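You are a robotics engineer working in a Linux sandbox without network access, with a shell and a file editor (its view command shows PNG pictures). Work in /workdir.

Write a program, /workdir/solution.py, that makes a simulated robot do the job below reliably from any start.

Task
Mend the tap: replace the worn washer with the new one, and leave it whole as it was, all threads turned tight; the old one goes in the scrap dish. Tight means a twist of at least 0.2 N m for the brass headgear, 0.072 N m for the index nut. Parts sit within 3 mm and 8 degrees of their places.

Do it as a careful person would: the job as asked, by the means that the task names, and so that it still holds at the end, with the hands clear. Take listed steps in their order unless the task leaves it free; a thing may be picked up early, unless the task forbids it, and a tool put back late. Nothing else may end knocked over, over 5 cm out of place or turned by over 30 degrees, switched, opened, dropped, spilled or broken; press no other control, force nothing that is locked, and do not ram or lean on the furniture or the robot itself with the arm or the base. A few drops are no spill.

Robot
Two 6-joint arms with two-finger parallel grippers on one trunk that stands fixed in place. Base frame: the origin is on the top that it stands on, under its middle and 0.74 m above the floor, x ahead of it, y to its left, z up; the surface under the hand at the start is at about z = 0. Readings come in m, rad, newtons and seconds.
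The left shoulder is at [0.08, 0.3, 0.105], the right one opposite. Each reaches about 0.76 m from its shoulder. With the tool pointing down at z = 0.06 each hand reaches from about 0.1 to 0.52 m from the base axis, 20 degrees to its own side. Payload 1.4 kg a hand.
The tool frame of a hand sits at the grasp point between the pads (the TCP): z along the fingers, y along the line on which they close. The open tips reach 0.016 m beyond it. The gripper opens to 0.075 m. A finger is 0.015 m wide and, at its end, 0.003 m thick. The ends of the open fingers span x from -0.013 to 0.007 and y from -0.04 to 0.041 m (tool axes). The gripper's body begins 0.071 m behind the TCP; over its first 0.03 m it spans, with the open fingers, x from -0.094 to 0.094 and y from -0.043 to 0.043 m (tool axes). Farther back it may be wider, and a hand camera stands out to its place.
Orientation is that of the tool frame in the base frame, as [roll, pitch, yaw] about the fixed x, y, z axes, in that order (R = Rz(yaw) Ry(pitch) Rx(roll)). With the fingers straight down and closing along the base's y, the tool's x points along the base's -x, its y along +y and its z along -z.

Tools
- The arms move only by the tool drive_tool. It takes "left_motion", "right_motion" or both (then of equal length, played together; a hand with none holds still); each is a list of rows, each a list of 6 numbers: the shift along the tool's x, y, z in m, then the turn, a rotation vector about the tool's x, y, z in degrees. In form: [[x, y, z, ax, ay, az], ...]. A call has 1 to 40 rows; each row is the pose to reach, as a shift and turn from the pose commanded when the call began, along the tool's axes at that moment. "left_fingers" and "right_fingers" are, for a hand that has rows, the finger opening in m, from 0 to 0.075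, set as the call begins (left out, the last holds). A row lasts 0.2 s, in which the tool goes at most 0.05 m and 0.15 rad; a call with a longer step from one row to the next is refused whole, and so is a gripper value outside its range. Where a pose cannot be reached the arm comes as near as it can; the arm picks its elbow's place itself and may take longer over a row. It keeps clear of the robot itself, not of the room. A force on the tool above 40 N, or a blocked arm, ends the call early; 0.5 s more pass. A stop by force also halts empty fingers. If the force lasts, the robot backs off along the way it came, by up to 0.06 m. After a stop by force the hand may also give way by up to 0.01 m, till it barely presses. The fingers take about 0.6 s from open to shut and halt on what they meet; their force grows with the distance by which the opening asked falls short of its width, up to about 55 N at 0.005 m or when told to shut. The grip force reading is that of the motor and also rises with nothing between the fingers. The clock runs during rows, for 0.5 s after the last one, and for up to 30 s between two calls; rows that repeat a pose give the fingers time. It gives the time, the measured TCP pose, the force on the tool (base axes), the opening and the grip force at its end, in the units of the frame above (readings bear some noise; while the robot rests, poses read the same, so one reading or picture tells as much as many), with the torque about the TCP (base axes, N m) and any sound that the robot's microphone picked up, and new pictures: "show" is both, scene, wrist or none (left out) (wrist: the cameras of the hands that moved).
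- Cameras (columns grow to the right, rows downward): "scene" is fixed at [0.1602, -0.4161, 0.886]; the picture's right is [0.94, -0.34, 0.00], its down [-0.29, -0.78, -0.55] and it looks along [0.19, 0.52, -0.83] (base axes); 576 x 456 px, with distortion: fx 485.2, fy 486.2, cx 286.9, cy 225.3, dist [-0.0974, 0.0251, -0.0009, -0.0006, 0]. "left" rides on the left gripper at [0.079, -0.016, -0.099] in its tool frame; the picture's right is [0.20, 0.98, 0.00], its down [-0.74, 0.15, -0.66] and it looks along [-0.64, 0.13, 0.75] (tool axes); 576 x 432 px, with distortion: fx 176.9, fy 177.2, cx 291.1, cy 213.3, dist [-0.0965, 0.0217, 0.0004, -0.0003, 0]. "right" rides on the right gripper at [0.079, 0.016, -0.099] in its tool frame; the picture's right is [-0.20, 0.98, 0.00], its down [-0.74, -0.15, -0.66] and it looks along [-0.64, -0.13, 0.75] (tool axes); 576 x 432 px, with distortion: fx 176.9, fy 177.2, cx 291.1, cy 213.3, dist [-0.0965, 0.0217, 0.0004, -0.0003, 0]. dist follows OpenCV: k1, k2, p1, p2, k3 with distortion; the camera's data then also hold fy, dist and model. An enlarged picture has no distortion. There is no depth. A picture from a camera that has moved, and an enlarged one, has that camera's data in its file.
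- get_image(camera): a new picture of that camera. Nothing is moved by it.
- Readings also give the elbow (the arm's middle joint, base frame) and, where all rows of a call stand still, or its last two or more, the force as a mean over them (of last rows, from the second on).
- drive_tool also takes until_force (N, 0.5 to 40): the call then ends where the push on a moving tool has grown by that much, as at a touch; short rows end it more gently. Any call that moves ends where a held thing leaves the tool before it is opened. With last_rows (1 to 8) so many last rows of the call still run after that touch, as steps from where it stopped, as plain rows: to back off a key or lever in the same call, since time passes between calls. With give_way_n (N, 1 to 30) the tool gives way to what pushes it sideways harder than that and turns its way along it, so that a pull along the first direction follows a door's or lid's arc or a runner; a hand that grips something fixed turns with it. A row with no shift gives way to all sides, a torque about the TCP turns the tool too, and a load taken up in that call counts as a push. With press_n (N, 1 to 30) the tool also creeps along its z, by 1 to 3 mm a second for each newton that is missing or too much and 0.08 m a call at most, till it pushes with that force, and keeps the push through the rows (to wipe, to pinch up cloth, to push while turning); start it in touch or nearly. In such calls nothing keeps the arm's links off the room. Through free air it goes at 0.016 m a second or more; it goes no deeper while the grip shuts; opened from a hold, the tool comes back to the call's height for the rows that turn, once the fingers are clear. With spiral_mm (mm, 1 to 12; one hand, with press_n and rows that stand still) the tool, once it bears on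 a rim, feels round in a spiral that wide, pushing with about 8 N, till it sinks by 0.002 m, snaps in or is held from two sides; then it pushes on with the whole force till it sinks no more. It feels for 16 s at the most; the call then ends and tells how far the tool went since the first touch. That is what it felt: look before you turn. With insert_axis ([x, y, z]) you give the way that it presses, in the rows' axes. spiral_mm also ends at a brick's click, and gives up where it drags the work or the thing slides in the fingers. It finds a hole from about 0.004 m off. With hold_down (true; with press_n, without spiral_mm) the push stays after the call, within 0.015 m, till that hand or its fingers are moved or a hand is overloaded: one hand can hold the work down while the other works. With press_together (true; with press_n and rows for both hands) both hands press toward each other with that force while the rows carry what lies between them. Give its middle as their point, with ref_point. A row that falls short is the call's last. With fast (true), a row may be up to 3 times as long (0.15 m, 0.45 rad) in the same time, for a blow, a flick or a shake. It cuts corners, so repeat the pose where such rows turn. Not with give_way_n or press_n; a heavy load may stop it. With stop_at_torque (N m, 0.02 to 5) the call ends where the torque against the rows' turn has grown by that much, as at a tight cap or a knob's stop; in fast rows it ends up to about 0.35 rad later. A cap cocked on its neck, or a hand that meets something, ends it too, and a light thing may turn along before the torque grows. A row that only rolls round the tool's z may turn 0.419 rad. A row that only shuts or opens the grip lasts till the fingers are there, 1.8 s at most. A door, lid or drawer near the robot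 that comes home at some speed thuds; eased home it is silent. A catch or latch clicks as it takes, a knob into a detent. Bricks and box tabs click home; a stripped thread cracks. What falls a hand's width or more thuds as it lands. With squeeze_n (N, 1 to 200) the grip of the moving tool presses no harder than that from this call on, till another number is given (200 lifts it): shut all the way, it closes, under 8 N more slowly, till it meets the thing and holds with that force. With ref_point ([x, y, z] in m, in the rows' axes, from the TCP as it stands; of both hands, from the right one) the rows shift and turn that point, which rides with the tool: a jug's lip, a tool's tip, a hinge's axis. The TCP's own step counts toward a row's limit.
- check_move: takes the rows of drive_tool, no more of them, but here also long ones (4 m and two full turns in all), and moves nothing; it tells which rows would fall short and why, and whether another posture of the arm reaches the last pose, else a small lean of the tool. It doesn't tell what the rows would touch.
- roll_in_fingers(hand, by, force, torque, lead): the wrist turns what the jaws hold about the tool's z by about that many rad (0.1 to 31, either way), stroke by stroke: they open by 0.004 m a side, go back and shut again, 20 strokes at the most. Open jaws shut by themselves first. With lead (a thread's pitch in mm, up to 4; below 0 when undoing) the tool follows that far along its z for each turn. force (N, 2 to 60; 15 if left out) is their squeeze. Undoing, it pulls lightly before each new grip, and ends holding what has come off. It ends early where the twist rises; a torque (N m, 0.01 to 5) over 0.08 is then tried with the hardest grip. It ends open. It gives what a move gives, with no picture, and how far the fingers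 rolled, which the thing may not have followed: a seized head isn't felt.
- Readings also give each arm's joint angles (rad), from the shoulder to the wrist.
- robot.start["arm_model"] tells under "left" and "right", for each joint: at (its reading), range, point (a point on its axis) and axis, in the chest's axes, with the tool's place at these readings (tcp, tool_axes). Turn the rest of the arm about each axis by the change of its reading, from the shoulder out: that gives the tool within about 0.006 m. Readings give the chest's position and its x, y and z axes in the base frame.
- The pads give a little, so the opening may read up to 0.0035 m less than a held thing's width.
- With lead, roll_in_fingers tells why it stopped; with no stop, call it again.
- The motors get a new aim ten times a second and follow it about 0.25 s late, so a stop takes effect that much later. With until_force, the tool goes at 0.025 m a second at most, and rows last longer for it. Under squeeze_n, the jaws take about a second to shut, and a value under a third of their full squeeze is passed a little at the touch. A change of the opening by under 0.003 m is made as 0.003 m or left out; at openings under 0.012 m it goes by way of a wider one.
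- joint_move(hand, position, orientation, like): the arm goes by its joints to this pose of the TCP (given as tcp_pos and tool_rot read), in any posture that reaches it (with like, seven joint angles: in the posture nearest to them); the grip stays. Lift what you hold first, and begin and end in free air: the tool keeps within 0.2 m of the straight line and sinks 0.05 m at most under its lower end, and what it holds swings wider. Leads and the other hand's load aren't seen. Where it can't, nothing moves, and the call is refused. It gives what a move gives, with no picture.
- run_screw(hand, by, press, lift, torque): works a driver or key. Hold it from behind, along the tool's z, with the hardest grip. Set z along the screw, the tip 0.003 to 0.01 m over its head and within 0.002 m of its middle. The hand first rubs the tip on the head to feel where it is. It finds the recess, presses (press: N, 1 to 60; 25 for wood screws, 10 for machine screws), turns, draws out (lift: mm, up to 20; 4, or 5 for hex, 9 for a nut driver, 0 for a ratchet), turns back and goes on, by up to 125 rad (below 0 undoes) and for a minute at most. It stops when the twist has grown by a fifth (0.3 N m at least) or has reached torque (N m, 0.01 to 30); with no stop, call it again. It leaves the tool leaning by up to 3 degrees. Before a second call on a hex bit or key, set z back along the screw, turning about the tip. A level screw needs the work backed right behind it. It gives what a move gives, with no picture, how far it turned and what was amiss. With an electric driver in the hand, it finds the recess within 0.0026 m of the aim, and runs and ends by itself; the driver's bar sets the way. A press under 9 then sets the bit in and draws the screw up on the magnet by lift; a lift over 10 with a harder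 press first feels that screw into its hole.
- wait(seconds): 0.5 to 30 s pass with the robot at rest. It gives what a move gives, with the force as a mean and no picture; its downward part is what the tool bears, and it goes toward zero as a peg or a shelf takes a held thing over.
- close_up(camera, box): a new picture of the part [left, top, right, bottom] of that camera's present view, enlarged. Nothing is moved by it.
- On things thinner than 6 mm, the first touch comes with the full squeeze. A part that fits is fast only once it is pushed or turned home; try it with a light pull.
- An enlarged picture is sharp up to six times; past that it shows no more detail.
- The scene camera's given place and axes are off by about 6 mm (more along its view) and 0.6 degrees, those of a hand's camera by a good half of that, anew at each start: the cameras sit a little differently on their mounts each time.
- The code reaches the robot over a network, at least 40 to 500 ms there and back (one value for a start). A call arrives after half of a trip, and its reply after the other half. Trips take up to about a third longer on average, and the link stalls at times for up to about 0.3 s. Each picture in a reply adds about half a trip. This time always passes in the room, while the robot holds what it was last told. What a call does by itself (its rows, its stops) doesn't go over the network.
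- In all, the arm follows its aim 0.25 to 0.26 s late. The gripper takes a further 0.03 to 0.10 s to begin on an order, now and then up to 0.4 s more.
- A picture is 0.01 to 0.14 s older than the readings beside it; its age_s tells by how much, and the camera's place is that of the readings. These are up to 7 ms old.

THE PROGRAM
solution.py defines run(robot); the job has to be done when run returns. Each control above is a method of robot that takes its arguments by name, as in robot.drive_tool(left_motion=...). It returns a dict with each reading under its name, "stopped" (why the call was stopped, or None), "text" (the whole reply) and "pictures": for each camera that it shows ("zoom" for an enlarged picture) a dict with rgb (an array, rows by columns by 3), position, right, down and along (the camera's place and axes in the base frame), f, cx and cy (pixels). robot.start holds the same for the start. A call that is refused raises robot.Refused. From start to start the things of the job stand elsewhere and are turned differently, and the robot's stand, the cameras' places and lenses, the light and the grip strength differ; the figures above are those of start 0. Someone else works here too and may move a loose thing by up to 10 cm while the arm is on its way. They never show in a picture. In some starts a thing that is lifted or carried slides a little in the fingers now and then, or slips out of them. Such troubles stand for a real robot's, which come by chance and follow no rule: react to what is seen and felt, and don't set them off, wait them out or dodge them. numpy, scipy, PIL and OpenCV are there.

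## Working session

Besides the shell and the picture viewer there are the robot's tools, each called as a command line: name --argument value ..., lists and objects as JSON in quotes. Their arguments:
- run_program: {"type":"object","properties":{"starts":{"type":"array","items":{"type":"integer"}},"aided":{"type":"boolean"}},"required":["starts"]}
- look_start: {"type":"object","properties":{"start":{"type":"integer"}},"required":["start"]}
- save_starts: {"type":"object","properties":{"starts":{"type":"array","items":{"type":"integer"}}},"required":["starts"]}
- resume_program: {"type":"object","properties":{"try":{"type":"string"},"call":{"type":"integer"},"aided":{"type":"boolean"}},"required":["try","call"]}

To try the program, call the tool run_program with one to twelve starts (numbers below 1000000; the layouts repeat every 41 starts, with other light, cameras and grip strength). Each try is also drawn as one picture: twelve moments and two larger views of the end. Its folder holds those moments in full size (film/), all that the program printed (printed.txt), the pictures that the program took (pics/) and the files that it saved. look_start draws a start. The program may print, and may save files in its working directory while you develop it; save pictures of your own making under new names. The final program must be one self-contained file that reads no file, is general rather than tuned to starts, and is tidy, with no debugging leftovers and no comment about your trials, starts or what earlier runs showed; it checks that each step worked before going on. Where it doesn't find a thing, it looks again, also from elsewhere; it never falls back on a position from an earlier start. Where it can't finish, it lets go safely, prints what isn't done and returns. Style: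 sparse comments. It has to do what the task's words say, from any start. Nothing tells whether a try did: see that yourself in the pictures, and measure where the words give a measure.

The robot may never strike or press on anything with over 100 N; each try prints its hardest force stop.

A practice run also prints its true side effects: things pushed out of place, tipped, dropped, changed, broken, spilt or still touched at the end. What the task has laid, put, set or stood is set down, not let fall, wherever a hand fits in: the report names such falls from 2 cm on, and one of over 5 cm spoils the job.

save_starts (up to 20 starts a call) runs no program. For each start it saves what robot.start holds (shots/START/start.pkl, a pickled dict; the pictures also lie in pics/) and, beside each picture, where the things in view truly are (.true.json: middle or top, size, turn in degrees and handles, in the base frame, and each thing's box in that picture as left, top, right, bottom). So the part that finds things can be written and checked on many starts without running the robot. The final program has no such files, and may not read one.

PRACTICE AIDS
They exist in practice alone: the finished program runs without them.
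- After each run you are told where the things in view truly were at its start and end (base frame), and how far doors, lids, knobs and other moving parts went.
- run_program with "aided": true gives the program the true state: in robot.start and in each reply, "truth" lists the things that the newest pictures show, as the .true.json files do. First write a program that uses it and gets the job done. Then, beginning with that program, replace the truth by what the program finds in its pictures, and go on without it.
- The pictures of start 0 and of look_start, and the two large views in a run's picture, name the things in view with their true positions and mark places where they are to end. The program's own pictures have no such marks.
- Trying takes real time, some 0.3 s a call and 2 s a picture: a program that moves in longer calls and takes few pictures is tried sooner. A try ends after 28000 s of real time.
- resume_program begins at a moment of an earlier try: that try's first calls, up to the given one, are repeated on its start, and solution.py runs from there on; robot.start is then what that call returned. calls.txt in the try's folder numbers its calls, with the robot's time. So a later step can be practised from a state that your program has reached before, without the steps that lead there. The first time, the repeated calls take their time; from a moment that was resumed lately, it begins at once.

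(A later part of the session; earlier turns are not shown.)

```bash
cd /workdir && cat tap.py
```

```text
from base import *

SEAL = dict(z=0.069, width=0.0365)
RING = dict(z=0.1295, width=0.0215, height=0.005)
FOOT = dict(z=0.059, free=0.0645, width=0.02, height=0.009)
NUT_GRIP = 0.1358
STEM_GRIP = 0.0305
NUT_WIDTH, STEM_WIDTH = (0.017, 0.0202), (0.004, 0.009)
TOP_WEIGHT = 2.5
WASHER_SEAT = 0.045
STAND = np.array([0.042, 0.055, PLATE['top']])
SWING = np.radians(50)
PITCH = 0.002
SIDE = np.radians(72)
QUARTER = np.pi / 2
ENTRY_YAW = np.radians(41)
DISH = dict(floor=0.013, rim=0.031)
OVER_ALL = 0.165

class Lost(Trouble):
    pass

def heading(a):
    return np.array([np.cos(a), np.sin(a), 0.0])

def cylinder(c, P, up, radius, low, high, arcs=()):
    """Points and tangents of a cylinder's two sides and of the named halves of its rims, as seen from c."""
    s = unit(np.cross(up, c - P))
    f = np.cross(s, up) * np.sign((c - P) @ up)
    h = np.linspace(low, high, int((high - low) / 0.0015) + 2)[:, None]
    points, tangents = [P + h * up + s * radius, P + h * up - s * radius], [h * 0 + up] * 2
    a = np.linspace(0.1, np.pi - 0.1, int(radius / 0.0005))[:, None]
    for level, half in arcs:
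        points.append(P + level * up + radius * (np.cos(a) * s + half * np.sin(a) * f))
        tangents.append(half * np.cos(a) * f - np.sin(a) * s)
    return np.concatenate(points), np.concatenate(tangents)

def washer_shape(c, P, up, length=0.039):
    disc = cylinder(c, P, up, 0.0094, 0.0005, 0.0065, [(0.0003, 1), (0.0065, -1)])
    stem = cylinder(c, P, up, 0.0038, 0.009, length, [(length, -1)] * (length > 0.038))
    return np.concatenate([disc, stem], 1)

def crown_shape(c, P, up):
    ring = cylinder(c, P, up, 0.0107, 0.068, 0.073, [(0.068, 1)])
    nut = cylinder(c, P, up, 0.0096, 0.073, 0.086, [(0.073, 1), (0.0863, -1)])
    return np.concatenate([ring, nut], 1)

def handle_shape(c, P, yaw):
    a, points, tangents = np.linspace(0, 2 * np.pi, 20, endpoint=False)[:, None], [], []
    for k in range(4):
        arm = heading(yaw + k * np.pi / 2)
        ball = P + Z * 0.062 + arm * 0.0235
        s = unit(np.cross(arm, c - ball))
        t = unit(np.cross(s, c - ball))
        shaft = cylinder(c, P + Z * 0.062, arm, 0.003, 0.011, 0.017)
        points += [ball + 0.0051 * (np.cos(a) * s + np.sin(a) * t), shaft[0]]
        tangents += [np.cos(a) * t - np.sin(a) * s, shaft[1]]
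    points, front = np.concatenate(points), unit((c - P) * [1, 1, 0])
    shown = ((points - P) @ front > 0) | (np.abs((points - P) @ np.cross(front, Z)) > 0.012)
    return points[shown], np.concatenate(tangents)[shown]

class Edges:
    def __init__(self, view, blur=1.2):
        L = np.log(balanced(view, blur) + 0.25)
        self.view, self.slope = view, [np.gradient(L, axis=k) * blur for k in (1, 0)]

    def fit(self, shape, P, reach, step=1.0):
        """Slides an outline over the picture; gives the ray on which P then lies, and how well it fits."""
        v, (points, tangents) = self.view, shape
        uv = v.px(points)
        t = unit(v.px(points + tangents * 1e-4) - uv + 1e-9).astype(np.float32)
        grid = np.arange(-reach, reach + step / 2, step)
        shifts = np.stack(np.meshgrid(grid, grid), -1).reshape(-1, 1, 2)
        gx, gy = (sample(g, shifts + uv) for g in self.slope)
        across = np.linalg.norm(gx * t[:, 1:] - gy * t[:, :1], axis=2)
        along = np.linalg.norm(gx * t[:, :1] + gy * t[:, 1:], axis=2)
        score = (np.sqrt(across) - np.sqrt(along)).mean(1)
        return v.ray(v.px(P) + shifts[score.argmax(), 0]), score.max()

    def place(self, shape, P, normal, reach):
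        """Finds where on the plane through P an outline fits best, within about `reach` metres."""
        v = self.view
        reach *= v.f[0] / np.linalg.norm(P - v.c)
        for reach, step in [(reach, max(1.5, reach / 20)), (4, 1.0), (1.5, 0.3)]:
            ray, score = self.fit(shape(v.c, P), P, reach, step)
            P = v.c + ray * ((P - v.c) @ normal) / (ray @ normal)
        return P, score

def locate_dish(view):
    step = 0.003
    x, y = np.arange(-0.22, 0.2, step), np.arange(-0.3, 0.36, step)
    uv = view.px(x[:, None, None] * X + y[None, :, None] * Y + Z * 0.027)
    red = np.float32(is_red(sample(balanced(view), uv)) & view.inside(uv))
    radius = np.hypot(*np.mgrid[-28:29, -28:29]) * step
    pattern = np.where(radius < 0.048, 1, -1.0 * (radius > 0.06) * (radius < 0.084))
    score = cv2.filter2D(red, -1, np.float32(pattern), borderType=cv2.BORDER_CONSTANT) / (pattern > 0).sum()
    i, j = np.nonzero(blobs(score > score.max() - 0.05, 1)[0])
    return np.array([x[i].mean(), y[j].mean(), DISH['floor']]) if score.max() > 0.6 else None

def brass_spots(view):
    spots = []
    for blob in blobs(is_brass(balanced(view, 0.6)), 6)[:30]:
        uv = np.argwhere(blob).mean(0)[::-1]
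        P = view.on_level(uv, 0.022)
        on_board = (np.abs(P[:2] - [BOARD['x'], 0]) < np.add(BOARD['half'], 0.05)).all() and view.ray(uv)[2] < 0
        if on_board and np.hypot(*view.on_level(uv, 0.065)[:2]) > 0.025:
            spots.append(P * [1, 1, 0] + Z * BOARD['top'])
    return spots

def hand_points(gap):
    """Corners of the fingers and the housing, in the tool's axes from the fingertips."""
    finger = [[sx * (0.0055 + 0.42 * d), sy * (gap / 2 + 0.003 + 0.33 * d), -d]
              for d in np.arange(0, 0.088, 0.011) for sx in (-1, 0, 1) for sy in (-1, -0.5, 0, 0.5, 1)]
    housing = [[x, y, -d] for x in np.linspace(-0.05, 0.094, 9) for y in np.linspace(-0.043, 0.043, 6) for d in (0.087, 0.117)]
    return np.array(finger + housing)

class Profile:
    """An upright, metric picture of the plane through the tap's axis."""
    step = 2e-4

    def __init__(self, view):
        self.view = view
        self.towards = unit(-view.c * [1, 1, 0])
        self.across = np.cross(self.towards, Z)
        self.u, self.z = np.arange(-0.05, 0.05, self.step), np.arange(0.04, 0.185, self.step)
        uv = view.px(self.point(self.u[None, :, None], self.z[:, None, None]))
        self.I = np.where(view.inside(uv, 0)[..., None], sample(balanced(view), uv), np.float32(1))

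    def point(self, u, z):
        return u * self.across + z * Z

    def match(self, mask, width, height):
        w, h = (int(a / self.step / 2) * 2 + 1 for a in (width, height))
        pattern = np.pad(np.ones((h, w), np.float32), 8, constant_values=-1)
        score = cv2.filter2D(np.float32(mask), -1, pattern / (w * h), borderType=cv2.BORDER_CONSTANT)
        i, j = np.nonzero(blobs(score > score.max() - 0.01, 1)[0])
        return self.point(self.u[j].mean(), self.z[i].mean()), score.max()

    def front(self, P, radius):
        return P + (self.view.c - P) * radius / np.linalg.norm(self.view.c[:2]) * Z

    def ring(self):
        P, score = self.match(is_blue(self.I), RING['width'], RING['height'])
        return self.front(P, 0.0085) if score > 0.35 else None

    def foot(self):
        P, score = self.match(is_brass(self.I), FOOT['width'], FOOT['height'])
        return P if score > 0.2 else None

    def seal(self):
        for blob in blobs(is_red(self.I), 1000):
            i, j = np.nonzero(blob)
            if 0.031 < np.ptp(j) * self.step < 0.042 and np.ptp(i) * self.step < 0.013:
                ends = np.array([[e, i[np.abs(j - e) < 12].mean()] for e in (j.min(), j.max())])
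                ends[:, 0] += scan(self.I, ends, np.array([[1.0, 0]] * 2), 5)[0]
                return [self.point(self.u[0] + u * self.step, self.z[0] + z * self.step) for u, z in ends]

    def true_view(self):
        ends = self.seal()
        if ends is None:
            return None
        span = ends[1] - ends[0]
        Q = rot(np.cross(unit(span), self.across))
        return self.view.at(Z * SEAL['z'] + Q @ (self.view.c - np.mean(ends, 0)) * SEAL['width'] / np.linalg.norm(span), Q @ self.view.R)

class Job:
    def __init__(self, robot):
        self.robot = robot
        self.hand, self.eye = Arm(robot, 'left'), Arm(robot, 'right')
        self.lean, self.sight, self.stand = TILT, None, None
        self.held = None

    def look(self, arm):
        """Corrects the arm's reading of its pose from the edges of the plate and the board."""
        seen = arm.picture()
        v = fit_bench(seen)
        if v.support < 80:
            v = fit_bench(seen, rough=True)
        arm.board = seen.board
        if v.support >= 80:
            arm.correct(v)
        return arm.camera(seen)

    def upright(self, p, swing=0.0, lean=None):
        return attitude(self.hand.bearing(np.array(p, float)) + swing, self.lean if lean is None else lean)

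    def check_hold(self):
        if self.held and self.hand.gap < 0.003:
            name, self.held = self.held, None
            self.let_go(0.03)
            raise Lost(f'the {name} slipped out of the fingers')

    def go(self, p, swing=0.0, **options):
        """Moves the hand through free air, leaning it only as far as its reach asks."""
        for _ in range(3):
            for lean in np.arange(self.lean, 0.9, 0.04):
                try:
                    path = self.hand.line(np.array(p, float), self.upright(p, swing, lean))
                    break
                except Trouble:
                    pass
            else:
                raise Trouble('a place is out of reach')
            arrived = self.hand.follow(path, **options)
            self.check_hold()
            if arrived:
                return
        raise Trouble('the way is blocked')

    def rise(self, z, swing=0.0, **options):
        self.go([*self.hand.pose()[0][:2], z], swing, **options)

    def clearance(self, P, R, gap):
        points = P + hand_points(gap) @ R.T
        posts = [(0, 0, 0.026, 0.086)] + [(x, 0, 0.014, 0.062) for x in (-0.035, -0.06, -0.085)]
        if self.stand is not None:
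            posts += [(*self.stand[:2], 0.029, self.stand[2] + 0.068), (*self.stand[:2], 0.011, self.stand[2] + 0.088)]
        return min(np.maximum(np.hypot(points[:, 0] - x, points[:, 1] - y) - r, points[:, 2] - top).min() for x, y, r, top in posts)

    def stance(self, P, gap):
        """The swing and lean with which the hand reaches a place on the board and best keeps clear of the tap."""
        choices = []
        for swing in np.radians([0, 20, -20, 40, -40, 60, -60]):
            for lean in np.arange(TILT, 0.8, 0.04):
                R = self.upright(P, swing, lean)
                try:
                    self.hand.joints(P + heading(self.hand.bearing(P)) * 0.015 + Z * 0.04, R)
                except Trouble:
                    continue
                choices.append((min(self.clearance(P, R, gap), 0.015) - 0.002 * (abs(swing) + lean), swing, lean))
                break
        if not choices:
            raise Trouble('a place is out of reach')
        return max(choices)[1:]

    def find_tap(self):
        hand, eye = self.hand, self.eye
        for arm in (eye, hand):
            arm.sync()
            arm.move(arm.pose()[0] * [1, 1, 0] + Z * 0.22, attitude(0, 0.5))
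        origin, score = find_bench(View(self.robot.start['pictures']['scene']))
        if score < 0.45:
            for arm in (eye, hand):
                arm.move(arm.points[0] * [1, 1.4, 0] + [0.2, 0, 0.25], attitude(arm.points[0][1] * 1.5, 0.6))
            origin, score = max((find_bench(view) for view in (View(self.robot.get_image(camera='scene')['pictures']['scene']),
                                                               hand.picture(), eye.picture())), key=lambda found: found[1])
        if score < 0.3:
            raise Trouble('the tap was not found')
        hand.origin = origin
        for P in np.array([[-0.05, 0, 0.2], [-0.03, 0.05, 0.22], [0, -0.05, 0.22]]):
            hand.move(P, self.upright(P, lean=0.45))
            seen = hand.picture()
            v = fit_bench(seen, rough=True)
            if v.support >= 150:
                hand.origin = eye.origin = origin + 0.6 * (seen.c - v.c) * [1, 1, 0]
                hand.correct(v)
                return
        raise Trouble('the tap was not found from close by')

    def find_fingertips(self):
        for spot in [(-0.12, -0.1), (-0.14, -0.17), (-0.03, -0.17), (-0.13, -0.13)]:
            self.go([*spot, 0.19])
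            self.go([*spot, 0.085])
            done = self.hand.calibrate()
            self.rise(0.19)
            if done:
                return self.go(Z * 0.18)
        raise Trouble('the fingertips were not found')

    def watch(self):
        """Brings the other hand's camera beside the tap, level with its mouth."""
        eye, d = self.eye, heading(SIDE)
        eye.move(-d * 0.17 + Z * 0.2, attitude(SIDE, 0.55))
        v = fit_bench(eye.picture(), rough=True)
        eye.board = v.board
        if v.support >= 80:
            eye.correct(v)
        eye.move(-d * 0.14 + Z * 0.097, attitude(SIDE + 0.11, 0.97))
        self.sight = eye.camera()

    def stand_back(self):
        eye = self.eye
        if self.sight is not None:
            self.sight = None
            eye.move(-heading(SIDE) * 0.17 + Z * 0.22, attitude(SIDE, 0.55))
            eye.move(eye.points[0] * [1, 1, 0] + [0.26, -0.05, 0.26] - eye.origin, attitude(-0.2, 0.6))

    def profile(self):
        if self.sight is None:
            self.watch()
        size = np.array([58, 43.5])
        uv = self.eye.lens.at(self.sight.c, self.sight.R).px(Z * 0.112)
        v = View(self.robot.close_up(camera=self.eye.side, box=[int(a) for a in np.r_[uv - size, uv + size]])['pictures']['zoom'])
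        v.board = self.eye.board
        seen = Profile(v.at(self.sight.c, self.sight.R))
        for _ in range(2):
            self.sight = seen.true_view() or seen.view
            seen = Profile(self.sight)
        return seen

    def carry_by(self, seen, low, high, beyond):
        """From now on the hand steers the held thing's lower end, and leans so that the thing is upright."""
        hand, c = self.hand, seen.view.c
        p, R = hand.pose()
        low, high = (c + (P - c) * ((p - c) @ R[:, 1]) / ((P - c) @ R[:, 1]) for P in (low, high))
        up = unit(high - low)
        hand.point = hand.point + R.T @ (low - up * beyond - p)
        self.lean = np.arctan2(-up @ R[:, 0], -up @ R[:, 2])

    def gauge_top(self):
        self.check_hold()
        seen = self.profile()
        ring, foot = seen.ring(), seen.foot()
        if ring is None or foot is None:
            raise Trouble('the headgear is not seen under the fingers')
        self.carry_by(seen, ring + unit(foot - ring) * 0.066, ring, 0.0045)

    def gauge_washer(self):
        self.check_hold()
        seen = self.profile()
        edges, (p, R) = Edges(seen.view), self.hand.pose()
        tip = p + R @ (TIP - self.hand.point)

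        def best(angles, start):
            fits = []
            for a in angles:
                up = rot(R[:, 1] * a) @ Z
                fits.append((*edges.place(lambda c, P: washer_shape(c, P, up, 0.024), start(up), R[:, 1], 0.008), a, up))
            return max(fits, key=lambda fit: fit[1])
        P, _, a, _ = best(np.radians(np.arange(-36, 37, 4)), lambda up: tip - up * STEM_GRIP)
        P, score, _, up = best(a + np.radians(np.arange(-3, 3.1, 0.75)), lambda up: P)
        if score < 0.18:
            raise Trouble('the washer is not seen under the fingers')
        self.carry_by(seen, P, P + up * 0.02, 0)
        return score

    def find_top(self, P):
        """Where the tap's top stands on its foot near P, and which way its handle points."""
        edges = Edges(self.hand.picture(P + Z * 0.07))
        P, score = edges.place(lambda c, P: crown_shape(c, P, Z), P, Z, 0.012)
        yaws = np.radians(np.arange(0, 90, 1.5))
        fits = [edges.fit(handle_shape(edges.view.c, P, yaw), P, 2)[1] for yaw in yaws]
        self.scores = (score, max(fits))
        return (P, yaws[np.argmax(fits)]) if score > 0.13 else (None, None)

    def find_washer(self, P):
        v = self.hand.picture(P + Z * 0.015)
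        P, score = Edges(v).place(lambda c, P: washer_shape(c, P, Z), P, Z, 0.02)
        stem = is_brass(sample(balanced(v), v.px(P + Z * np.linspace(0.01, 0.036, 20)[:, None])))
        self.scores = (score, stem.mean())
        return P if score > 0.2 and stem.mean() > 0.4 else None

    def search(self, places, find, name):
        for place in places:
            self.rise(OVER_ALL)
            self.go([*place, OVER_ALL])
            found = find(self.look(self.hand))
            if found is not None:
                return found
        raise Trouble(f'the {name} was not found')

    def let_go(self, gap):
        self.hand.fingers(gap)
        self.hand.point, self.hand.load, self.lean, self.held = TIP, 0.0, TILT, None

    def grip(self, name, widths, squeeze=200):
        self.hand.fingers(0, squeeze_n=squeeze)
        self.held = name if widths[0] < self.hand.gap < widths[1] else None
        return self.held

    def reach(self, P, gap, swing=0.0, find=lambda P: P):
        """Lowers the open fingers to P, which `find` checks from close by."""
        hand = self.hand
        for _ in range(3):
            hand.move(*hand.above(P, self.upright(P, swing), 0.018), left_fingers=gap)
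            self.look(hand)
            P, aim = find(P), P
            if P is None or np.linalg.norm(P - aim) < 0.005:
                break
        if P is not None:
            hand.trim(hand.above(P, self.upright(P, swing), 0.018)[0], 0.0015, 0.003)
            hand.lower(P[2] + 0.002)
            hand.trim(P, 0.0008)
        return P

    def set_down(self, P, gap, press, swing=0.0):
        hand = self.hand
        p, R = hand.above(P, self.upright(P, swing), 0.008)
        hand.move(p, R, step=0.015)
        hand.trim(p, 0.001, 0.002)
        self.check_hold()
        hand.lower(P[2] - press)
        self.let_go(gap)

    def turn(self, z0, z1, a0, a1, **options):
        n, q, path = int(abs(a1 - a0) / 0.12) + 1, self.hand.q, []
        for k in np.arange(1, n + 1) / n:
            q = self.hand.joints(Z * (z0 + (z1 - z0) * k), self.upright(Z, a0 + (a1 - a0) * k), q)
            path.append(q)
        self.hand.follow(path, **options)

    def grip_nut(self, z, swing):
        for _ in range(3):
            self.hand.trim(Z * z, 0.0015, 0.001)
            if self.grip('top', NUT_WIDTH):
                return
            self.let_go(0.034)
            self.rise(z + 0.02, swing)
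            self.reach(Z * z, 0.034, swing)
        raise Trouble('the fingers do not find the index nut')

    def unscrew(self):
        """Turns the whole top out by its nut, till a light pull lifts it."""
        hand, z = self.hand, NUT_GRIP
        self.go(Z * 0.17)
        self.look(hand)
        self.reach(Z * z, 0.032, -SWING)
        for stroke in range(24):
            end = SWING if stroke < 11 else 0.0
            top = min(z + PITCH * (end + SWING) / (2 * np.pi), NUT_GRIP + FOOT['free'] - FOOT['z'])
            self.grip_nut(z, -SWING)
            self.turn(z, top, -SWING, end, learn=False)
            z = top
            if not end:
                before = hand.pose()[0][2]
                hand.send([hand.aim - np.eye(6)[1] * 0.06] * 4)
                if hand.pose()[0][2] - before > 0.004:
                    return
                hand.send([hand.aim + np.eye(6)[1] * 0.06] * 2)
            self.let_go(0.03)
            self.turn(z, z, end, -SWING)
        raise Trouble('the headgear does not come free')

    def park_top(self):
        hand = self.hand
        hand.load = TOP_WEIGHT
        hand.lower(NUT_GRIP + 0.018)
        self.gauge_top()
        hand.trim(Z * hand.pose()[0][2], 0.0015, 0.003)
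        hand.move(Z * 0.095, self.upright(Z), step=0.005)
        self.gauge_top()
        self.go(STAND * [1, 1, 0] + Z * 0.095)
        self.look(hand)
        self.set_down(STAND, 0.04, 0.003)
        self.rise(0.135)
        self.stand = self.find_top(STAND)[0]
        if self.stand is None:
            raise Trouble('the top does not stand where it was put')

    def scrap_worn(self):
        hand = self.hand
        self.go(Z * 0.135)
        self.reach(Z * (WASHER_SEAT + STEM_GRIP), 0.022)
        if not self.grip('worn washer', STEM_WIDTH, 25):
            raise Trouble('the fingers do not find the worn washer')
        hand.move(Z * 0.115, self.upright(Z), step=0.005)
        self.gauge_washer()
        dish = self.search([(0, 0.1), (-0.03, 0.2), (0, -0.05)], lambda view: locate_dish(view), 'scrap dish')
        for _ in range(4):
            swing = self.stance(dish + Z * STEM_GRIP, 0.025)[0]
            self.go(dish * [1, 1, 0] + Z * 0.13, swing)
            self.go(dish + Z * 0.045, swing)
            dish, aim = locate_dish(self.look(hand)), dish
            if dish is None:
                dish = self.search([aim[:2], (0, 0.1), (-0.03, 0.2), (0, -0.05)], locate_dish, 'scrap dish')
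            elif np.linalg.norm(dish - aim) < 0.015:
                break
        self.set_down(dish, 0.025, 0.001, swing)
        self.rise(OVER_ALL, swing)

    def fetch_new(self):
        grip = Z * STEM_GRIP

        def spot(view):
            return next((P for P in map(self.find_washer, brass_spots(view)[:4]) if P is not None), None)

        def close(P):
            P = self.find_washer(P - grip)
            return None if P is None else P + grip
        self.stand_back()
        for _ in range(5):
            P = self.search([(0, -0.1), (-0.08, -0.17), (0, 0.1), (0.03, -0.2), (-0.08, 0.03)], spot, 'new washer') + grip
            swing, self.lean = self.stance(P, 0.026)
            self.go(P * [1, 1, 0] + Z * 0.14, swing)
            self.go(P + Z * 0.04, swing)
            if self.reach(P, 0.026, swing, close) is not None and self.grip('new washer', STEM_WIDTH, 25):
                self.rise(0.08, swing)
                self.rise(OVER_ALL, swing)
                return
            self.let_go(0.026)
            self.rise(0.1, swing)
        raise Trouble('the fingers do not get the new washer')

    def centre(self, gauge, z, level):
        """Holds the thing at height z so that the shoulder alone brings it upright over the mouth at `level`."""
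        hand = self.hand
        for _ in range(5):
            gauge()
            (p, R), (p0, R0) = hand.above(Z * level, self.upright(Z), z - level), hand.pose()
            askew = np.linalg.norm(rotvec(R @ R0.T)[:2]) > 0.025
            if not askew and np.hypot(*(p - p0)[:2]) < 0.0007 and abs(p[2] - p0[2]) < 0.0015:
                return
            if askew or np.linalg.norm(p - p0) > 0.004:
                hand.move(p + Z * 0.002, R, step=0.005)
                self.look(hand)
            hand.trim(p, 0.0004, 0.001)

    def sink(self, z):
        if self.hand.pose()[0][2] > z + 0.001:
            self.hand.lower(z)
        return self.hand.pose()[0][2] < z + 0.0025

    def seat_washer(self):
        hand = self.hand
        self.go(Z * OVER_ALL)
        self.go(Z * 0.118)
        self.look(hand)
        for _ in range(4):
            self.centre(self.gauge_washer, 0.077, 0.069)
            if self.sink(0.07) and self.sink(0.064):
                break
            hand.lower(0.08)
        else:
            raise Trouble('the new washer does not enter the tap')
        p, R = hand.above(Z * WASHER_SEAT, self.upright(Z), 0.005)
        hand.move(p, R, step=0.004)
        hand.trim(p, 0.001, 0.0015)
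        self.sink(WASHER_SEAT - 0.0005)
        self.let_go(0.022)
        self.rise(0.135)
        self.profile()

    def fetch_top(self):
        hand, grip = self.hand, Z * (NUT_GRIP - FOOT['z'])
        self.go(self.stand + grip + Z * 0.035, left_fingers=0.034)
        self.look(hand)
        P, yaw = self.find_top(self.stand)
        if P is None:
            raise Trouble('the top is not where it was put')
        swing = (yaw + hand.bearing(Z) - hand.bearing(P) - ENTRY_YAW + QUARTER / 2) % QUARTER - QUARTER / 2
        self.reach(P + grip, 0.034, swing)
        if not self.grip('top', NUT_WIDTH):
            raise Trouble('the fingers do not find the index nut')
        hand.point, hand.load, self.stand = TIP - hand.pose()[1].T @ grip, TOP_WEIGHT, None
        hand.lower(P[2] + 0.012)
        self.rise(0.098)
        self.go(Z * 0.098)
        self.look(hand)

    def seat_top(self):
        hand = self.hand
        for _ in range(4):
            self.centre(self.gauge_top, 0.089, 0.078)
            if self.sink(0.081) and self.sink(0.076):
                self.gauge_top()
                hand.trim(hand.above(Z * 0.07, self.upright(Z), 0.005)[0], 0.0006, 0.002)
                if self.sink(0.067):
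                    self.sink(0.063)
                    return self.let_go(0.032)
            hand.lower(0.092)
        raise Trouble('the headgear does not enter the tap')

    def nut_height(self):
        ring = self.profile().ring()
        if ring is None:
            raise Trouble('the top is not seen on the tap')
        return ring[2] + NUT_GRIP - RING['z']

    def handle_yaw(self, z=NUT_GRIP):
        yaw = self.find_top(Z * (z - NUT_GRIP + FOOT['z']))[1]
        if yaw is None:
            raise Trouble('the handle is not seen')
        return yaw

    def screw_in(self):
        """Turns the top in by its nut, till the fingers slip round it and the handle stands still."""
        swing, yaw = 0.0, None
        for stroke in range(24):
            z = self.nut_height()
            half = SWING if z > NUT_GRIP + 0.0025 else 0.6
            self.turn(z, z, swing, half)
            if not stroke:
                self.look(self.hand)
            if half < SWING:
                yaw, before = self.handle_yaw(z), yaw
                if before is not None and (before - yaw + 0.1) % QUARTER < 0.3:
                    return yaw, half
            else:
                yaw = None
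            self.grip_nut(z, half)
            self.turn(z, z - 0.001, half, -half, learn=False, relax=False)
            self.let_go(0.03)
            swing = -half
        raise Trouble('the headgear does not screw home')

    def pull_up(self, yaw):
        """A last pull on the handle, which tightens both threads and leaves it square to the spout."""
        hand = self.hand
        angle = yaw if 0.25 < yaw < 1.05 else 0.5
        swing = (yaw - hand.bearing(Z) + 0.5) % QUARTER - 0.5
        hand.fingers(0.072)
        hand.point = TIP * 0.3
        self.reach(Z * 0.121, 0.072, swing)
        self.grip('handle', (0.05, 0.06))
        self.turn(0.121, 0.121, swing, swing - angle - 0.05, learn=False, relax=False, hold=5)
        self.let_go(0.072)
        self.rise(0.145, swing - angle)
        self.go(Z * 0.15)
        self.look(hand)
        self.handle_yaw()

    def mend(self):
        self.find_tap()
        self.find_fingertips()
        self.watch()
        self.unscrew()
        self.park_top()
        self.scrap_worn()
        self.fetch_new()
        self.seat_washer()
        self.fetch_top()
        self.seat_top()
        self.pull_up(self.screw_in()[0])
        self.rise(0.2)
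        self.stand_back()
```

```bash
cd /workdir && cat dev.py devkit.py mk.sh rp.py vv.py last.sh; cat solution.py; ls runs | tail -20
```

```text
from devkit import *
from tap import *
import tap
S=lambda J,*a: say(J.robot,*a)
trace(Job,'look',lambda J,v,arm,*a: S(J,'look',state(arm)))
trace(Job,'gauge_top',lambda J,r: S(J,'gauge',state(J.hand),'point',J.hand.point*1000,f'lean {np.degrees(J.lean):.1f}',true(J.robot,'headgear')))
trace(Job,'gauge_washer',lambda J,r: S(J,'gauge',f'{r:.2f}',state(J.hand),'point',J.hand.point*1000,f'lean {np.degrees(J.lean):.1f}',true(J.robot,J.held)))
trace(Job,'reach',lambda J,r,P,*a,**k: S(J,'reach',None if r is None else r*1000,state(J.hand)))
trace(Job,'grip',lambda J,r,*a,**k: S(J,'grip',r,state(J.hand),J.hand.reply['left_grasp_force']))
trace(Job,'sink',lambda J,r,z: S(J,'sink',z,r,state(J.hand)))
trace(Job,'stance',lambda J,r,P,g: S(J,'stance',P*1000,np.degrees(r)))
trace(Job,'find_top',lambda J,r,P: S(J,'top',r[0] is not None and (r[0]*1000,round(np.degrees(r[1]))),np.round(np.array(J.scores)*100),true(J.robot,'headgear','handle','nut')))
trace(Job,'find_washer',lambda J,r,P: S(J,'washer',r is not None and r*1000,np.round(np.array(J.scores)*100),true(J.robot,'new')))
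trace(Job,'turn',lambda J,r,*a,**k: k and S(J,'turn',state(J.hand)))
trace(Job,'nut_height',lambda J,r: S(J,f'nut {r*1000:.1f}',true(J.robot,'headgear','handle','nut')))
trace(Job,'set_down',lambda J,r,P,*a: S(J,'set down',P*1000,state(J.hand)))
for n in ['find_tap','find_fingertips','watch','unscrew','park_top','scrap_worn','fetch_new','seat_washer','fetch_top','seat_top','screw_in','pull_up']:
    trace(Job,n,lambda J,r,*a,n=n: S(J,'==',n,f"t {J.robot.last.get('t',0):.0f}"))
JOB=[]
def main(rob):
    tap_of(rob); J=Job(rob); JOB.append(J)
    try: J.mend()
    except Trouble as e: S(J,'TROUBLE',e); print('TROUBLE',e); J.robot.get_image(camera='scene'); J.hand.picture()
    S(J,'END',true(rob,'headgear','handle','nut','new','worn','seal','dish'))
"""Development wrapper: records every reply, replays them offline, prints the truth."""
import pickle,os,sys,time,glob,numpy as np,cv2,traceback
np.set_printoptions(precision=1,suppress=True,linewidth=220)
def pack(r):
    r=dict(r); r['pictures']={k:dict(p,rgb=cv2.imencode('.png',np.asarray(p['rgb']))[1]) for k,p in (r.get('pictures') or {}).items()}; return r
def unpack(r):
    r=dict(r); r['pictures']={k:dict(p,rgb=cv2.imdecode(p['rgb'],1)) for k,p in r['pictures'].items()}; return r
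def records(path):
    out=[]
    with open(path,'rb') as f:
        while True:
            try: out.append(pickle.load(f))
            except EOFError: return out
class End(BaseException): pass
class Rec:
    def __init__(s,robot,old=None,upto=None,quiet=False):
        s.r=robot; s.n=0; s.truth={}; s.fresh={}; s.quiet=quiet
        s.old=records(old)[:None if upto is None else upto+1] if old else []
        s.Refused=robot.Refused if robot else RuntimeError
        s.f=open('log.pkl','wb') if robot else None
        s.start=unpack(s.old[0][2]) if s.old else robot.start
        s.note('start',{},s.start)
    def note(s,name,k,r):
        for t in r.get('truth') or []: s.truth[t['name']]=t; s.fresh[t['name']]=s.n
        s.last=r
        if s.f: pickle.dump(s.old[s.n] if s.n<len(s.old) else (name,k,pack(r)),s.f); s.f.flush()
    @property
    def live(s): return s.r is None or s.n>=len(s.old)-1
    def __getattr__(s,name):
        if name.startswith('__'): raise AttributeError
        def f(**k):
            if s.n+1<len(s.old):
                n0,k0,r=s.old[s.n+1]
                if n0!=name: raise End(f'replay differs at {s.n+1}: {name} for {n0}')
                r=unpack(r)
            elif s.r is None: raise End('end of log')
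            else: r=getattr(s.r,name)(**k)
            s.n+=1; s.note(name,k,r)
            if name in ('drive_tool','wait','joint_move') and s.live and not s.quiet:
                for l in r['text'].split('\n'):
                    if not l.startswith(('t:','left_','right_','chest','left joints','right joints')) and l.strip(): say(s,'  ##',l[:160])
            return r
        return f
def say(rob,*a):
    if rob.live: print(rob.n,*a,**(dict(file=open('dev.txt','a')) if rob.r is not None else {}))
def state(arm):
    p,R=arm.pose(); yaw=np.degrees(np.arctan2(-R[0,1],R[1,1]))
    return f"p {p*1000} yaw {yaw:.0f} tilt {np.degrees(np.arctan2(-R[2,0],-R[2,2])):.1f} side {np.degrees(np.arcsin(R[2,1])):.1f} gap {arm.gap*1000:.1f} Tz {arm.torque[2]:.2f}"
def true(rob,*names):
    o=np.array(rob.start_tap); out=[]
    for n in names:
        t=[v for k,v in rob.truth.items() if n in k]; f=[v for k,v in rob.fresh.items() if n in k]
        if t: t=t[0]; out.append(f"{n}{'' if f[0]>=rob.n-1 else '(old)'} {np.round((np.array(t['centre'])-o)*1000).astype(int)} y{t['yaw']:.0f} t{t['tilt']:.0f}")
    return ' | '.join(out)
def trace(cls,name,after):
    f=getattr(cls,name)
    def g(self,*a,**k):
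        r=f(self,*a,**k); after(self,r,*a,**k); return r
    setattr(cls,name,g)
def tap_of(rob):
    rob.start_tap=np.r_[rob.truth['index nut']['centre'][:2],0] if 'index nut' in rob.truth else np.zeros(3)
#!/bin/bash
# mk.sh module [run call]
if [ -z "$2" ]; then a=""; else a=",'/workdir/runs/$2/log.pkl',$3"; fi
cat > /workdir/solution.py <<EOF
import sys; sys.path.insert(0,'/workdir')
from $1 import *
def run(robot):
    main(Rec(robot$a))
EOF
"""replay helper: python rp.py RUN  -> Job with all Profiles in PROF"""
import sys; sys.path.insert(0,'/workdir')
from devkit import *
from vv import sheet
import tap
PROF=[]
trace(tap.Job,'profile',lambda J,r,*a,**k: PROF.append((J.robot.n,r)))
def shown(p,masks=True):
    im=np.clip(p.I*p.view.board,0,255).astype(np.uint8)[::-1].copy()
    if masks:
        for f,c in [(tap.is_red,(255,255,0)),(tap.is_blue,(0,255,255)),(tap.is_brass,(255,0,255))]:
            cs,_=cv2.findContours(f(p.I)[::-1].astype(np.uint8),cv2.RETR_LIST,cv2.CHAIN_APPROX_NONE); cv2.drawContours(im,cs,-1,c,1)
    return im
def replay(run,main,quiet=True):
    rob=Rec(None,f'/workdir/runs/{run}/log.pkl',quiet=quiet)
    out=sys.stdout
    if quiet: sys.stdout=open('/dev/null','w')
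    try: main(rob)
    except (End,Exception) as e: print('ended:',repr(e),file=out)
    sys.stdout=out
    return rob
import sys,pickle,glob,numpy as np,cv2
from harness import *
from PIL import Image
def load(p): return pickle.load(open(p,'rb'))
def sheet(ims,out,cols,w=None):
    ims=[Image.fromarray(np.ascontiguousarray(i)) for i in ims]
    if w: ims=[i.resize((w,int(i.height*w/i.width)),Image.LANCZOS) for i in ims]
    W=max(i.width for i in ims);H=max(i.height for i in ims)
    M=Image.new('RGB',(W*cols,H*((len(ims)+cols-1)//cols)))
    for k,i in enumerate(ims): M.paste(i,((k%cols)*W,(k//cols)*H))
    M.save(out)
if __name__=='__main__':
    sheet([load(p)['view'].rgb for p in sys.argv[4:]],sys.argv[1],int(sys.argv[2]),int(sys.argv[3]) or None)
#!/bin/bash
# newest run folders
n=$(ls /workdir/runs | tail -1 | cut -c1-3); ls -d /workdir/runs/${n}_*
import sys; sys.path.insert(0,'/workdir')
from dev import *
def run(robot):
    main(Rec(robot))
015_start0
016_start0
017_start0
018_start0
019_start0
020_start14
020_start16
020_start5
020_start9
021_start0
022_start0
023_start0
024_start0
025_start0
026_start12
026_start14
026_start16
026_start4
026_start5
026_start9
```

```bash
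cd /workdir && cut -c1-200 runs/026_start12/dev.txt
```

```text
6 == find_tap t 0
11 == find_fingertips t 20
14 == watch t 26
16 look p [ -4.3   4.3 164.9] yaw -30 tilt 14.9 side 0.0 gap 75.0 Tz -0.01
18 look p [ -2.7   3.2 149.8] yaw -79 tilt 16.2 side 0.6 gap 32.2 Tz -0.02
24 reach [  0.    0.  135.8] p [  0.5   0.5 135.3] yaw -79 tilt 14.7 side -1.0 gap 32.2 Tz 0.01
25 grip top p [  1.6   0.6 135. ] yaw -80 tilt 14.7 side -0.8 gap 18.9 Tz -0.03 57.9
26 turn p [ -0.1   2.2 135.5] yaw 20 tilt 14.9 side 0.4 gap 18.9 Tz -0.02
29 grip top p [  1.4  -0.2 135.9] yaw -80 tilt 14.8 side 0.6 gap 18.9 Tz 0.02 57.7
30 turn p [  0.8   2.6 136.7] yaw 20 tilt 15.2 side 0.5 gap 18.9 Tz 0.00
33 grip top p [  1.8  -0.4 137. ] yaw -80 tilt 15.0 side 0.4 gap 18.9 Tz 0.03 57.8
34 turn p [  1.3   2.6 137.5] yaw 20 tilt 15.3 side 0.4 gap 18.7 Tz -0.05
37 grip top p [  1.3  -0.2 137.8] yaw -80 tilt 15.0 side 0.8 gap 18.6 Tz 0.02 57.6
38 turn p [  0.8   3.  138.2] yaw 20 tilt 15.2 side 0.5 gap 18.6 Tz 0.01
41 grip top p [  1.4  -0.4 138. ] yaw -80 tilt 15.1 side 0.2 gap 18.6 Tz -0.03 57.8
42 turn p [  0.8   2.6 138.6] yaw 20 tilt 14.9 side 0.7 gap 18.6 Tz 0.01
52 grip top p [  1.2   0.7 138.6] yaw -79 tilt 14.7 side -0.1 gap 18.9 Tz 0.01 58.1
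53 turn p [ -0.    2.6 138.9] yaw 20 tilt 15.2 side 0.4 gap 18.9 Tz 0.00
56 grip top p [  1.1   0.9 138.6] yaw -80 tilt 14.9 side 0.1 gap 18.9 Tz -0.01 58.1
57 turn p [ -0.1   2.3 138.9] yaw 20 tilt 14.9 side 0.4 gap 18.9 Tz -0.02
60 grip top p [  1.5   0.3 140.6] yaw -80 tilt 15.1 side 0.5 gap 18.6 Tz 0.02 57.7
61 turn p [  0.5   2.6 141.1] yaw 20 tilt 15.1 side 0.4 gap 18.6 Tz 0.04
64 grip top p [  1.4   0.5 139.8] yaw -80 tilt 15.0 side 0.3 gap 18.6 Tz 0.01 57.9
65 turn p [  0.4   2.4 140.4] yaw 20 tilt 15.0 side 0.5 gap 18.6 Tz -0.03
68 grip top p [  1.6  -0.1 140.6] yaw -80 tilt 15.2 side 0.3 gap 18.9 Tz -0.04 57.3
69 turn p [  0.6   2.5 141.2] yaw 20 tilt 15.1 side 0.5 gap 18.7 Tz -0.01
72 grip top p [  1.4  -0.3 141.3] yaw -80 tilt 14.8 side 0.1 gap 18.9 Tz -0.02 58.0
73 turn p [ -0.    2.9 141.6] yaw 20 tilt 15.2 side 0.4 gap 18.9 Tz -0.01
76 grip top p [  0.5   0.2 141. ] yaw -80 tilt 15.0 side 0.2 gap 18.7 Tz 0.03 57.9
77 turn p [  0.3   1.  140.1] yaw -30 tilt 14.6 side 0.1 gap 18.7 Tz -0.04
82 grip top p [  1.1  -0.4 142.3] yaw -80 tilt 15.1 side 0.2 gap 18.9 Tz -0.02 58.3
83 turn p [  0.5   1.4 141.3] yaw -30 tilt 14.7 side 0.0 gap 18.9 Tz 0.00
84 == unscrew t 205
86 gauge p [ 1.3  1.5 71.7] yaw -30 tilt 16.1 side -0.0 gap 18.9 Tz -0.01 point [19.8  0.  91.4] lean 14.6 headgear [ -1   0 114] y24 t2
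89 gauge p [-3.5  1.9 92.7] yaw -30 tilt 14.2 side -0.1 gap 18.9 Tz -0.02 point [21.3  0.  92.3] lean 14.4 headgear [ -5  -1 135] y23 t0
91 look p [41.4 58.3 93.4] yaw -19 tilt 16.6 side 0.5 gap 18.9 Tz 0.05
95 set down [42. 55. 23.] p [ 43.4  55.2 100.8] yaw -19 tilt 13.6 side 0.0 gap 39.8 Tz 0.02
97 top (array([41.2, 56.1, 23. ]), 36) [21. 18.] headgear [41 55 64] y33 t0 | handle [41 55 85] y35 t0 | nut [ 41  55 103] y36 t0
97 == park_top t 0
100 look p [-0.  -4.2 94.2] yaw -30 tilt 17.6 side -0.1 gap 21.8 Tz -0.01
105 reach [ 0.   0.  75.5] p [ 0.  -0.2 76.1] yaw -29 tilt 14.3 side -0.1 gap 21.8 Tz -0.02
106 grip worn washer p [-0.  -0.2 76.1] yaw -29 tilt 14.3 side -0.1 gap 6.6 Tz -0.04 46.9
108 gauge 0.35 p [ 0.9  0.6 84.7] yaw -30 tilt 15.0 side 0.0 gap 6.6 Tz -0.02 point [ 7.9  0.  46.2] lean 14.2 worn washer [  0   0 105] y-90 t1
111 look p [  0.7 104.2 169.6] yaw -14 tilt 19.4 side -0.1 gap 6.6 Tz -0.02
111 stance [ -1.  174.9  43.5] [ 0. 15.]
114 look p [ -0.8 178.   56.3] yaw -2 tilt 13.7 side -0.2 gap 6.6 Tz 0.00
122 set down [ -2.6 172.9  13. ] p [ -0.9 172.2  46.6] yaw -2 tilt 14.2 side -0.3 gap 24.6 Tz -0.01
123 == scrap_worn t 266
128 look p [ -14.4 -107.8  146.4] yaw -42 tilt 16.2 side 0.1 gap 24.6 Tz -0.03
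129 washer [  13.3 -234.9    9. ] [ 34. 100.] new [  14 -237   29] y-11 t0
129 stance [  13.3 -234.9   39.5] [ 0.  26.5]
133 look p [   9.2 -227.9   41.5] yaw -52 tilt 26.1 side 0.1 gap 24.6 Tz -0.01
134 washer [  15.9 -236.3    9. ] [ 26. 100.] new [  14 -237   29] y-11 t0
144 reach [  15.9 -236.3   39.5] p [  15.2 -236.    39.5] yaw -52 tilt 27.2 side 0.2 gap 24.6 Tz 0.00
145 grip new washer p [  15.  -236.5   39.6] yaw -52 tilt 27.2 side 0.2 gap 6.7 Tz 0.02 46.4
147 == fetch_new t 306
150 look p [ 20.6  -5.2 141.8] yaw -29 tilt 28.2 side -0.4 gap 6.7 Tz 0.00
153 == watch t 319
154 gauge 0.35 p [ 19.2  -4.7 114.1] yaw -29 tilt 28.2 side -0.4 gap 6.7 Tz 0.00 point [14.4 -0.  39.7] lean 28.2 new washer [ 18  -5 135] y12 t0
156 look p [ 7.2 -2.9 90.5] yaw -29 tilt 30.9 side 0.1 gap 6.7 Tz -0.01
167 gauge 0.32 p [ 0.6 -0.5 76.5] yaw -30 tilt 27.6 side 0.2 gap 6.7 Tz 0.00 point [14.7 -0.  41. ] lean 27.6 new washer [-1 -2 97] y12 t1
168 sink 0.07 True p [-0.4 -1.4 68. ] yaw -30 tilt 26.2 side 0.2 gap 6.7 Tz 0.02
169 sink 0.064 False p [-0.  -1.2 67.9] yaw -30 tilt 25.9 side 0.2 gap 6.7 Tz 0.03
171 gauge 0.32 p [ 2.1 -2.8 81.7] yaw -30 tilt 28.2 side 0.2 gap 6.7 Tz -0.01 point [14.7 -0.  40.7] lean 29.0 new washer [  1  -3 102] y12 t1
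173 look p [ 5.5 -4.4 90.3] yaw -30 tilt 32.0 side 0.1 gap 6.7 Tz 0.02
180 gauge 0.32 p [ 0.6 -0.5 75.9] yaw -30 tilt 28.6 side 0.2 gap 6.7 Tz 0.00 point [14.5 -0.  41. ] lean 27.9 new washer [-1 -1 96] y12 t1
181 sink 0.07 True p [-0.2 -0.8 68.6] yaw -30 tilt 27.3 side 0.2 gap 6.7 Tz -0.01
182 sink 0.064 True p [-0.8 -1.1 65.2] yaw -30 tilt 26.7 side 0.2 gap 6.7 Tz -0.02
186 sink 0.0445 True p [ 0.2 -0.8 46. ] yaw -30 tilt 27.2 side 0.3 gap 6.7 Tz -0.01
189 == seat_washer t 0
191 look p [ 40.2  59.7 128.9] yaw -19 tilt 14.9 side 0.6 gap 33.8 Tz 0.02
192 top (array([40.8, 56. , 23. ]), 34) [21. 17.] headgear [41 55 64] y33 t0 | handle [41 55 85] y35 t0 | nut [ 41  55 103] y36 t0
194 look p [ 47.8  54.1 121.2] yaw -36 tilt 18.6 side 1.0 gap 33.8 Tz 0.06
198 reach [40.8 56.  99.8] p [40.5 56.1 99.7] yaw -36 tilt 13.6 side -0.4 gap 33.8 Tz 0.01
199 grip top p [40.4 55.9 99.7] yaw -36 tilt 13.6 side -0.4 gap 18.6 Tz -0.01 58.0
203 look p [-3.1 -2.2 96.3] yaw -30 tilt 14.8 side 0.4 gap 18.6 Tz -0.01
203 == fetch_top t 0
204 gauge p [-1.3 -3.2 97.8] yaw -30 tilt 14.8 side 0.4 gap 18.6 Tz -0.01 point [15.6  0.6 89.8] lean 13.9 headgear [ -4  -4 139] y40 t1
206 look p [ 3.4 -4.4 93.7] yaw -30 tilt 16.5 side 0.3 gap 18.6 Tz 0.03
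213 gauge p [ 0.6 -0.5 88.1] yaw -30 tilt 15.1 side 0.4 gap 18.6 Tz 0.04 point [15.9  0.6 91.2] lean 13.9 headgear [ -1   1 131] y40 t2
214 sink 0.081 True p [ 0.3  0.  80.1] yaw -30 tilt 13.7 side 0.5 gap 18.6 Tz 0.05
215 sink 0.076 False p [ 0.2 -0.2 78.6] yaw -30 tilt 13.4 side 0.5 gap 18.6 Tz 0.02
217 gauge p [ 1.1  0.  90.6] yaw -29 tilt 15.5 side 0.4 gap 18.6 Tz -0.03 point [16.1  0.6 91.1] lean 14.1 headgear [ -1   1 133] y40 t2
228 gauge p [-0.6  0.6 88.8] yaw -29 tilt 14.8 side 0.4 gap 18.6 Tz 0.02 point [16.   0.6 91.1] lean 13.8 headgear [ -3   2 131] y40 t1
239 gauge p [ 0.6 -1.  89. ] yaw -30 tilt 15.1 side 0.4 gap 18.6 Tz 0.01 point [16.3  0.6 90.7] lean 14.1 headgear [ -2  -1 131] y40 t2
240 sink 0.081 True p [ 0.2 -1.4 82.8] yaw -30 tilt 14.0 side 0.4 gap 18.6 Tz -0.01
241 sink 0.076 True p [-0.2 -1.4 76.5] yaw -30 tilt 12.9 side 0.6 gap 18.6 Tz -0.05
242 gauge p [-0.2 -1.3 75.8] yaw -30 tilt 12.9 side 0.6 gap 18.6 Tz -0.05 point [16.5  0.6 91.5] lean 13.7 headgear [ -1  -1 118] y40 t1
244 sink 0.067 True p [-0.1  0.2 69. ] yaw -30 tilt 11.8 side 0.6 gap 18.6 Tz -0.03
245 sink 0.063 True p [-0.2  0.3 65.2] yaw -30 tilt 11.1 side 0.6 gap 18.6 Tz 0.03
246 == seat_top t 447
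247 nut 140.4 headgear [  0   0 105] y40 t0 | handle [  0   0 126] y41 t0 | nut [  0   0 144] y43 t0
249 look p [  1.3   1.2 139.5] yaw 20 tilt 15.0 side -0.1 gap 31.7 Tz 0.01
255 grip top p [  1.    1.1 140. ] yaw 20 tilt 15.0 side -0.1 gap 18.9 Tz 0.03 58.0
256 turn p [  1.3  -1.1 139.9] yaw -79 tilt 15.1 side 0.1 gap 18.9 Tz 0.06
258 nut 139.8 headgear [  0   0 105] y-58 t0 | handle [  0   0 126] y-57 t0 | nut [  0   0 144] y-55 t0
260 grip top p [  1.2   0.5 140. ] yaw 20 tilt 15.0 side 0.1 gap 18.6 Tz -0.02 58.3
261 turn p [  1.7  -1.7 139.3] yaw -80 tilt 15.3 side 0.3 gap 18.6 Tz 0.09
263 nut 139.4 headgear [  0   0 104] y-158 t0 | handle [  0   0 125] y-157 t0 | nut [  0   0 143] y-155 t0
266 grip top p [ -0.    0.8 139.2] yaw 20 tilt 15.1 side 0.4 gap 18.7 Tz 0.04 58.2
267 turn p [  1.1   0.2 138.7] yaw -79 tilt 14.9 side 0.1 gap 18.6 Tz 0.08
269 nut 139.2 headgear [  0   0 104] y102 t0 | handle [  0   0 125] y103 t0 | nut [  0   0 143] y105 t0
271 grip top p [  0.3   0.3 139.1] yaw 20 tilt 15.1 side -0.0 gap 18.9 Tz -0.03 57.6
272 turn p [  1.4  -0.9 138.8] yaw -80 tilt 15.3 side 0.3 gap 18.9 Tz 0.10
274 nut 138.9 headgear [  0   0 103] y1 t0 | handle [  0   0 124] y2 t0 | nut [  0   0 142] y4 t0
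276 grip top p [ -0.1   0.  139.7] yaw 20 tilt 15.1 side -0.3 gap 18.9 Tz 0.01 57.8
277 turn p [  1.4  -0.8 139.1] yaw -79 tilt 15.5 side 0.3 gap 18.9 Tz 0.08
279 nut 138.9 headgear [  0   0 103] y-98 t0 | handle [  0   0 124] y-97 t0 | nut [  0   0 142] y-95 t0
281 grip top p [  0.5  -0.1 138.6] yaw 20 tilt 14.9 side 0.1 gap 18.7 Tz -0.02 58.2
282 turn p [  1.3  -1.1 138.1] yaw -79 tilt 15.4 side 0.3 gap 18.7 Tz 0.05
284 nut 138.9 headgear [  0   0 102] y162 t0 | handle [  0   0 123] y163 t0 | nut [  0   0 141] y165 t0
286 grip top p [  0.   -0.  139.2] yaw 20 tilt 15.2 side -0.3 gap 18.6 Tz -0.03 58.1
287 turn p [  1.3  -0.8 138.7] yaw -79 tilt 15.2 side 0.2 gap 18.6 Tz 0.08
289 nut 139.5 headgear [  0   0 102] y63 t0 | handle [  0   0 123] y64 t0 | nut [  0   0 141] y66 t0
291 grip top p [ -0.2   0.1 139.3] yaw 21 tilt 15.0 side -0.1 gap 18.7 Tz -0.01 58.3
292 turn p [  1.2  -0.4 138.9] yaw -79 tilt 14.8 side 0.0 gap 18.7 Tz 0.03
294 nut 138.9 headgear [  0   0 101] y-37 t0 | handle [  0   0 122] y-36 t0 | nut [  0   0 140] y-34 t0
296 grip top p [  0.3  -0.  140. ] yaw 20 tilt 15.1 side -0.0 gap 18.9 Tz -0.02 58.3
297 turn p [  1.3  -1.1 139.3] yaw -79 tilt 15.3 side 0.2 gap 18.9 Tz 0.08
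299 nut 138.3 headgear [  0   0 101] y-137 t0 | handle [  0   0 122] y-136 t0 | nut [  0   0 140] y-134 t0
301 top (array([-2.2, -0.6, 61.5]), 44) [23. 14.] headgear [  0   0 101] y-137 t0 | handle [  0   0 122] y-136 t0 | nut [  0   0 140] y-134 t0
302 grip top p [  0.3  -0.5 138.3] yaw 5 tilt 14.9 side -0.2 gap 18.6 Tz 0.01 58.2
303 turn p [  1.4  -0.9 138.2] yaw -64 tilt 15.3 side 0.1 gap 18.6 Tz 0.06
305 nut 138.1 headgear [  0   0 101] y155 t0 | handle [  0   0 121] y156 t0 | nut [  0   0 139] y158 t0
307 top (array([-3. , -0.5, 61.3]), 64) [24. 13.] headgear [  0   0 101] y155 t0 | handle [  0   0 121] y156 t0 | nut [  0   0 139] y158 t0
308 grip top p [ -0.4   0.1 137.7] yaw 5 tilt 14.9 side 0.0 gap 18.6 Tz 0.03 57.8
309 turn p [  0.9   0.1 137.4] yaw -64 tilt 15.0 side -0.0 gap 18.6 Tz 0.13
311 nut 137.6 headgear [  0   0 100] y86 t0 | handle [  0   0 121] y87 t0 | nut [  0   0 139] y89 t0
313 top (array([-2.4, -0.9, 60.8]), 86) [20. 15.] headgear [  0   0 100] y86 t0 | handle [  0   0 121] y87 t0 | nut [  0   0 139] y89 t0
314 grip top p [  0.2   0.1 138.2] yaw 5 tilt 15.0 side -0.1 gap 18.7 Tz 0.02 58.2
315 turn p [  1.2  -0.4 138. ] yaw -62 tilt 15.1 side -0.1 gap 18.7 Tz 0.34
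317 nut 137.2 headgear [  0   0 100] y32 t0 | handle [  0   0 121] y33 t0 | nut [  0   0 139] y21 t0
319 top (array([-2.7, -0.7, 60.4]), 33) [24. 14.] headgear [  0   0 100] y32 t0 | handle [  0   0 121] y33 t0 | nut [  0   0 139] y21 t0
320 grip top p [  0.5  -0.  137.5] yaw 5 tilt 15.0 side -0.2 gap 18.9 Tz 0.02 58.0
321 turn p [  1.1  -0.4 137.8] yaw -62 tilt 15.2 side -0.3 gap 18.4 Tz 0.42
323 nut 137.1 headgear [  0   0 100] y31 t0 | handle [  0   0 121] y31 t0 | nut [  0   0 139] y16 t0
325 top (array([-2.4, -0.8, 60.3]), 30) [21. 14.] headgear [  0   0 100] y31 t0 | handle [  0   0 121] y31 t0 | nut [  0   0 139] y16 t0
325 == screw_in t 0
328 look p [  0.2   0.1 141.9] yaw 30 tilt 16.5 side -2.5 gap 72.0 Tz 0.02
332 reach [  0.   0. 121.] p [  0.3   0.  120.9] yaw 30 tilt 14.5 side 1.1 gap 72.0 Tz -0.01
333 grip handle p [  0.3   0.2 121.2] yaw 30 tilt 14.5 side 1.0 gap 55.8 Tz 0.00 58.0
334 turn p [ -0.1   0.6 120.1] yaw -0 tilt 14.7 side -0.1 gap 55.8 Tz 0.42
338 look p [ -1.2   0.6 152.1] yaw -29 tilt 15.2 side -0.1 gap 71.8 Tz 0.02
339 top (array([-0. ,  0.3, 59. ]), 2) [24. 17.] headgear [  0   0 100] y28 t0 | handle [  0   0 121] y1 t0 | nut [  0   0 139] y-13 t0
339 == pull_up t 0
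342 END headgear [  0   0 100] y28 t0 | handle [  0   0 121] y1 t0 | nut [  0   0 139] y-13 t0 | new [ 0 -1 65] y12 t0 | worn [  1 174  33] y-62 t0 | seal [ 0  0 69] y-96 t0 | dish [  0 175  20] y-90 
```

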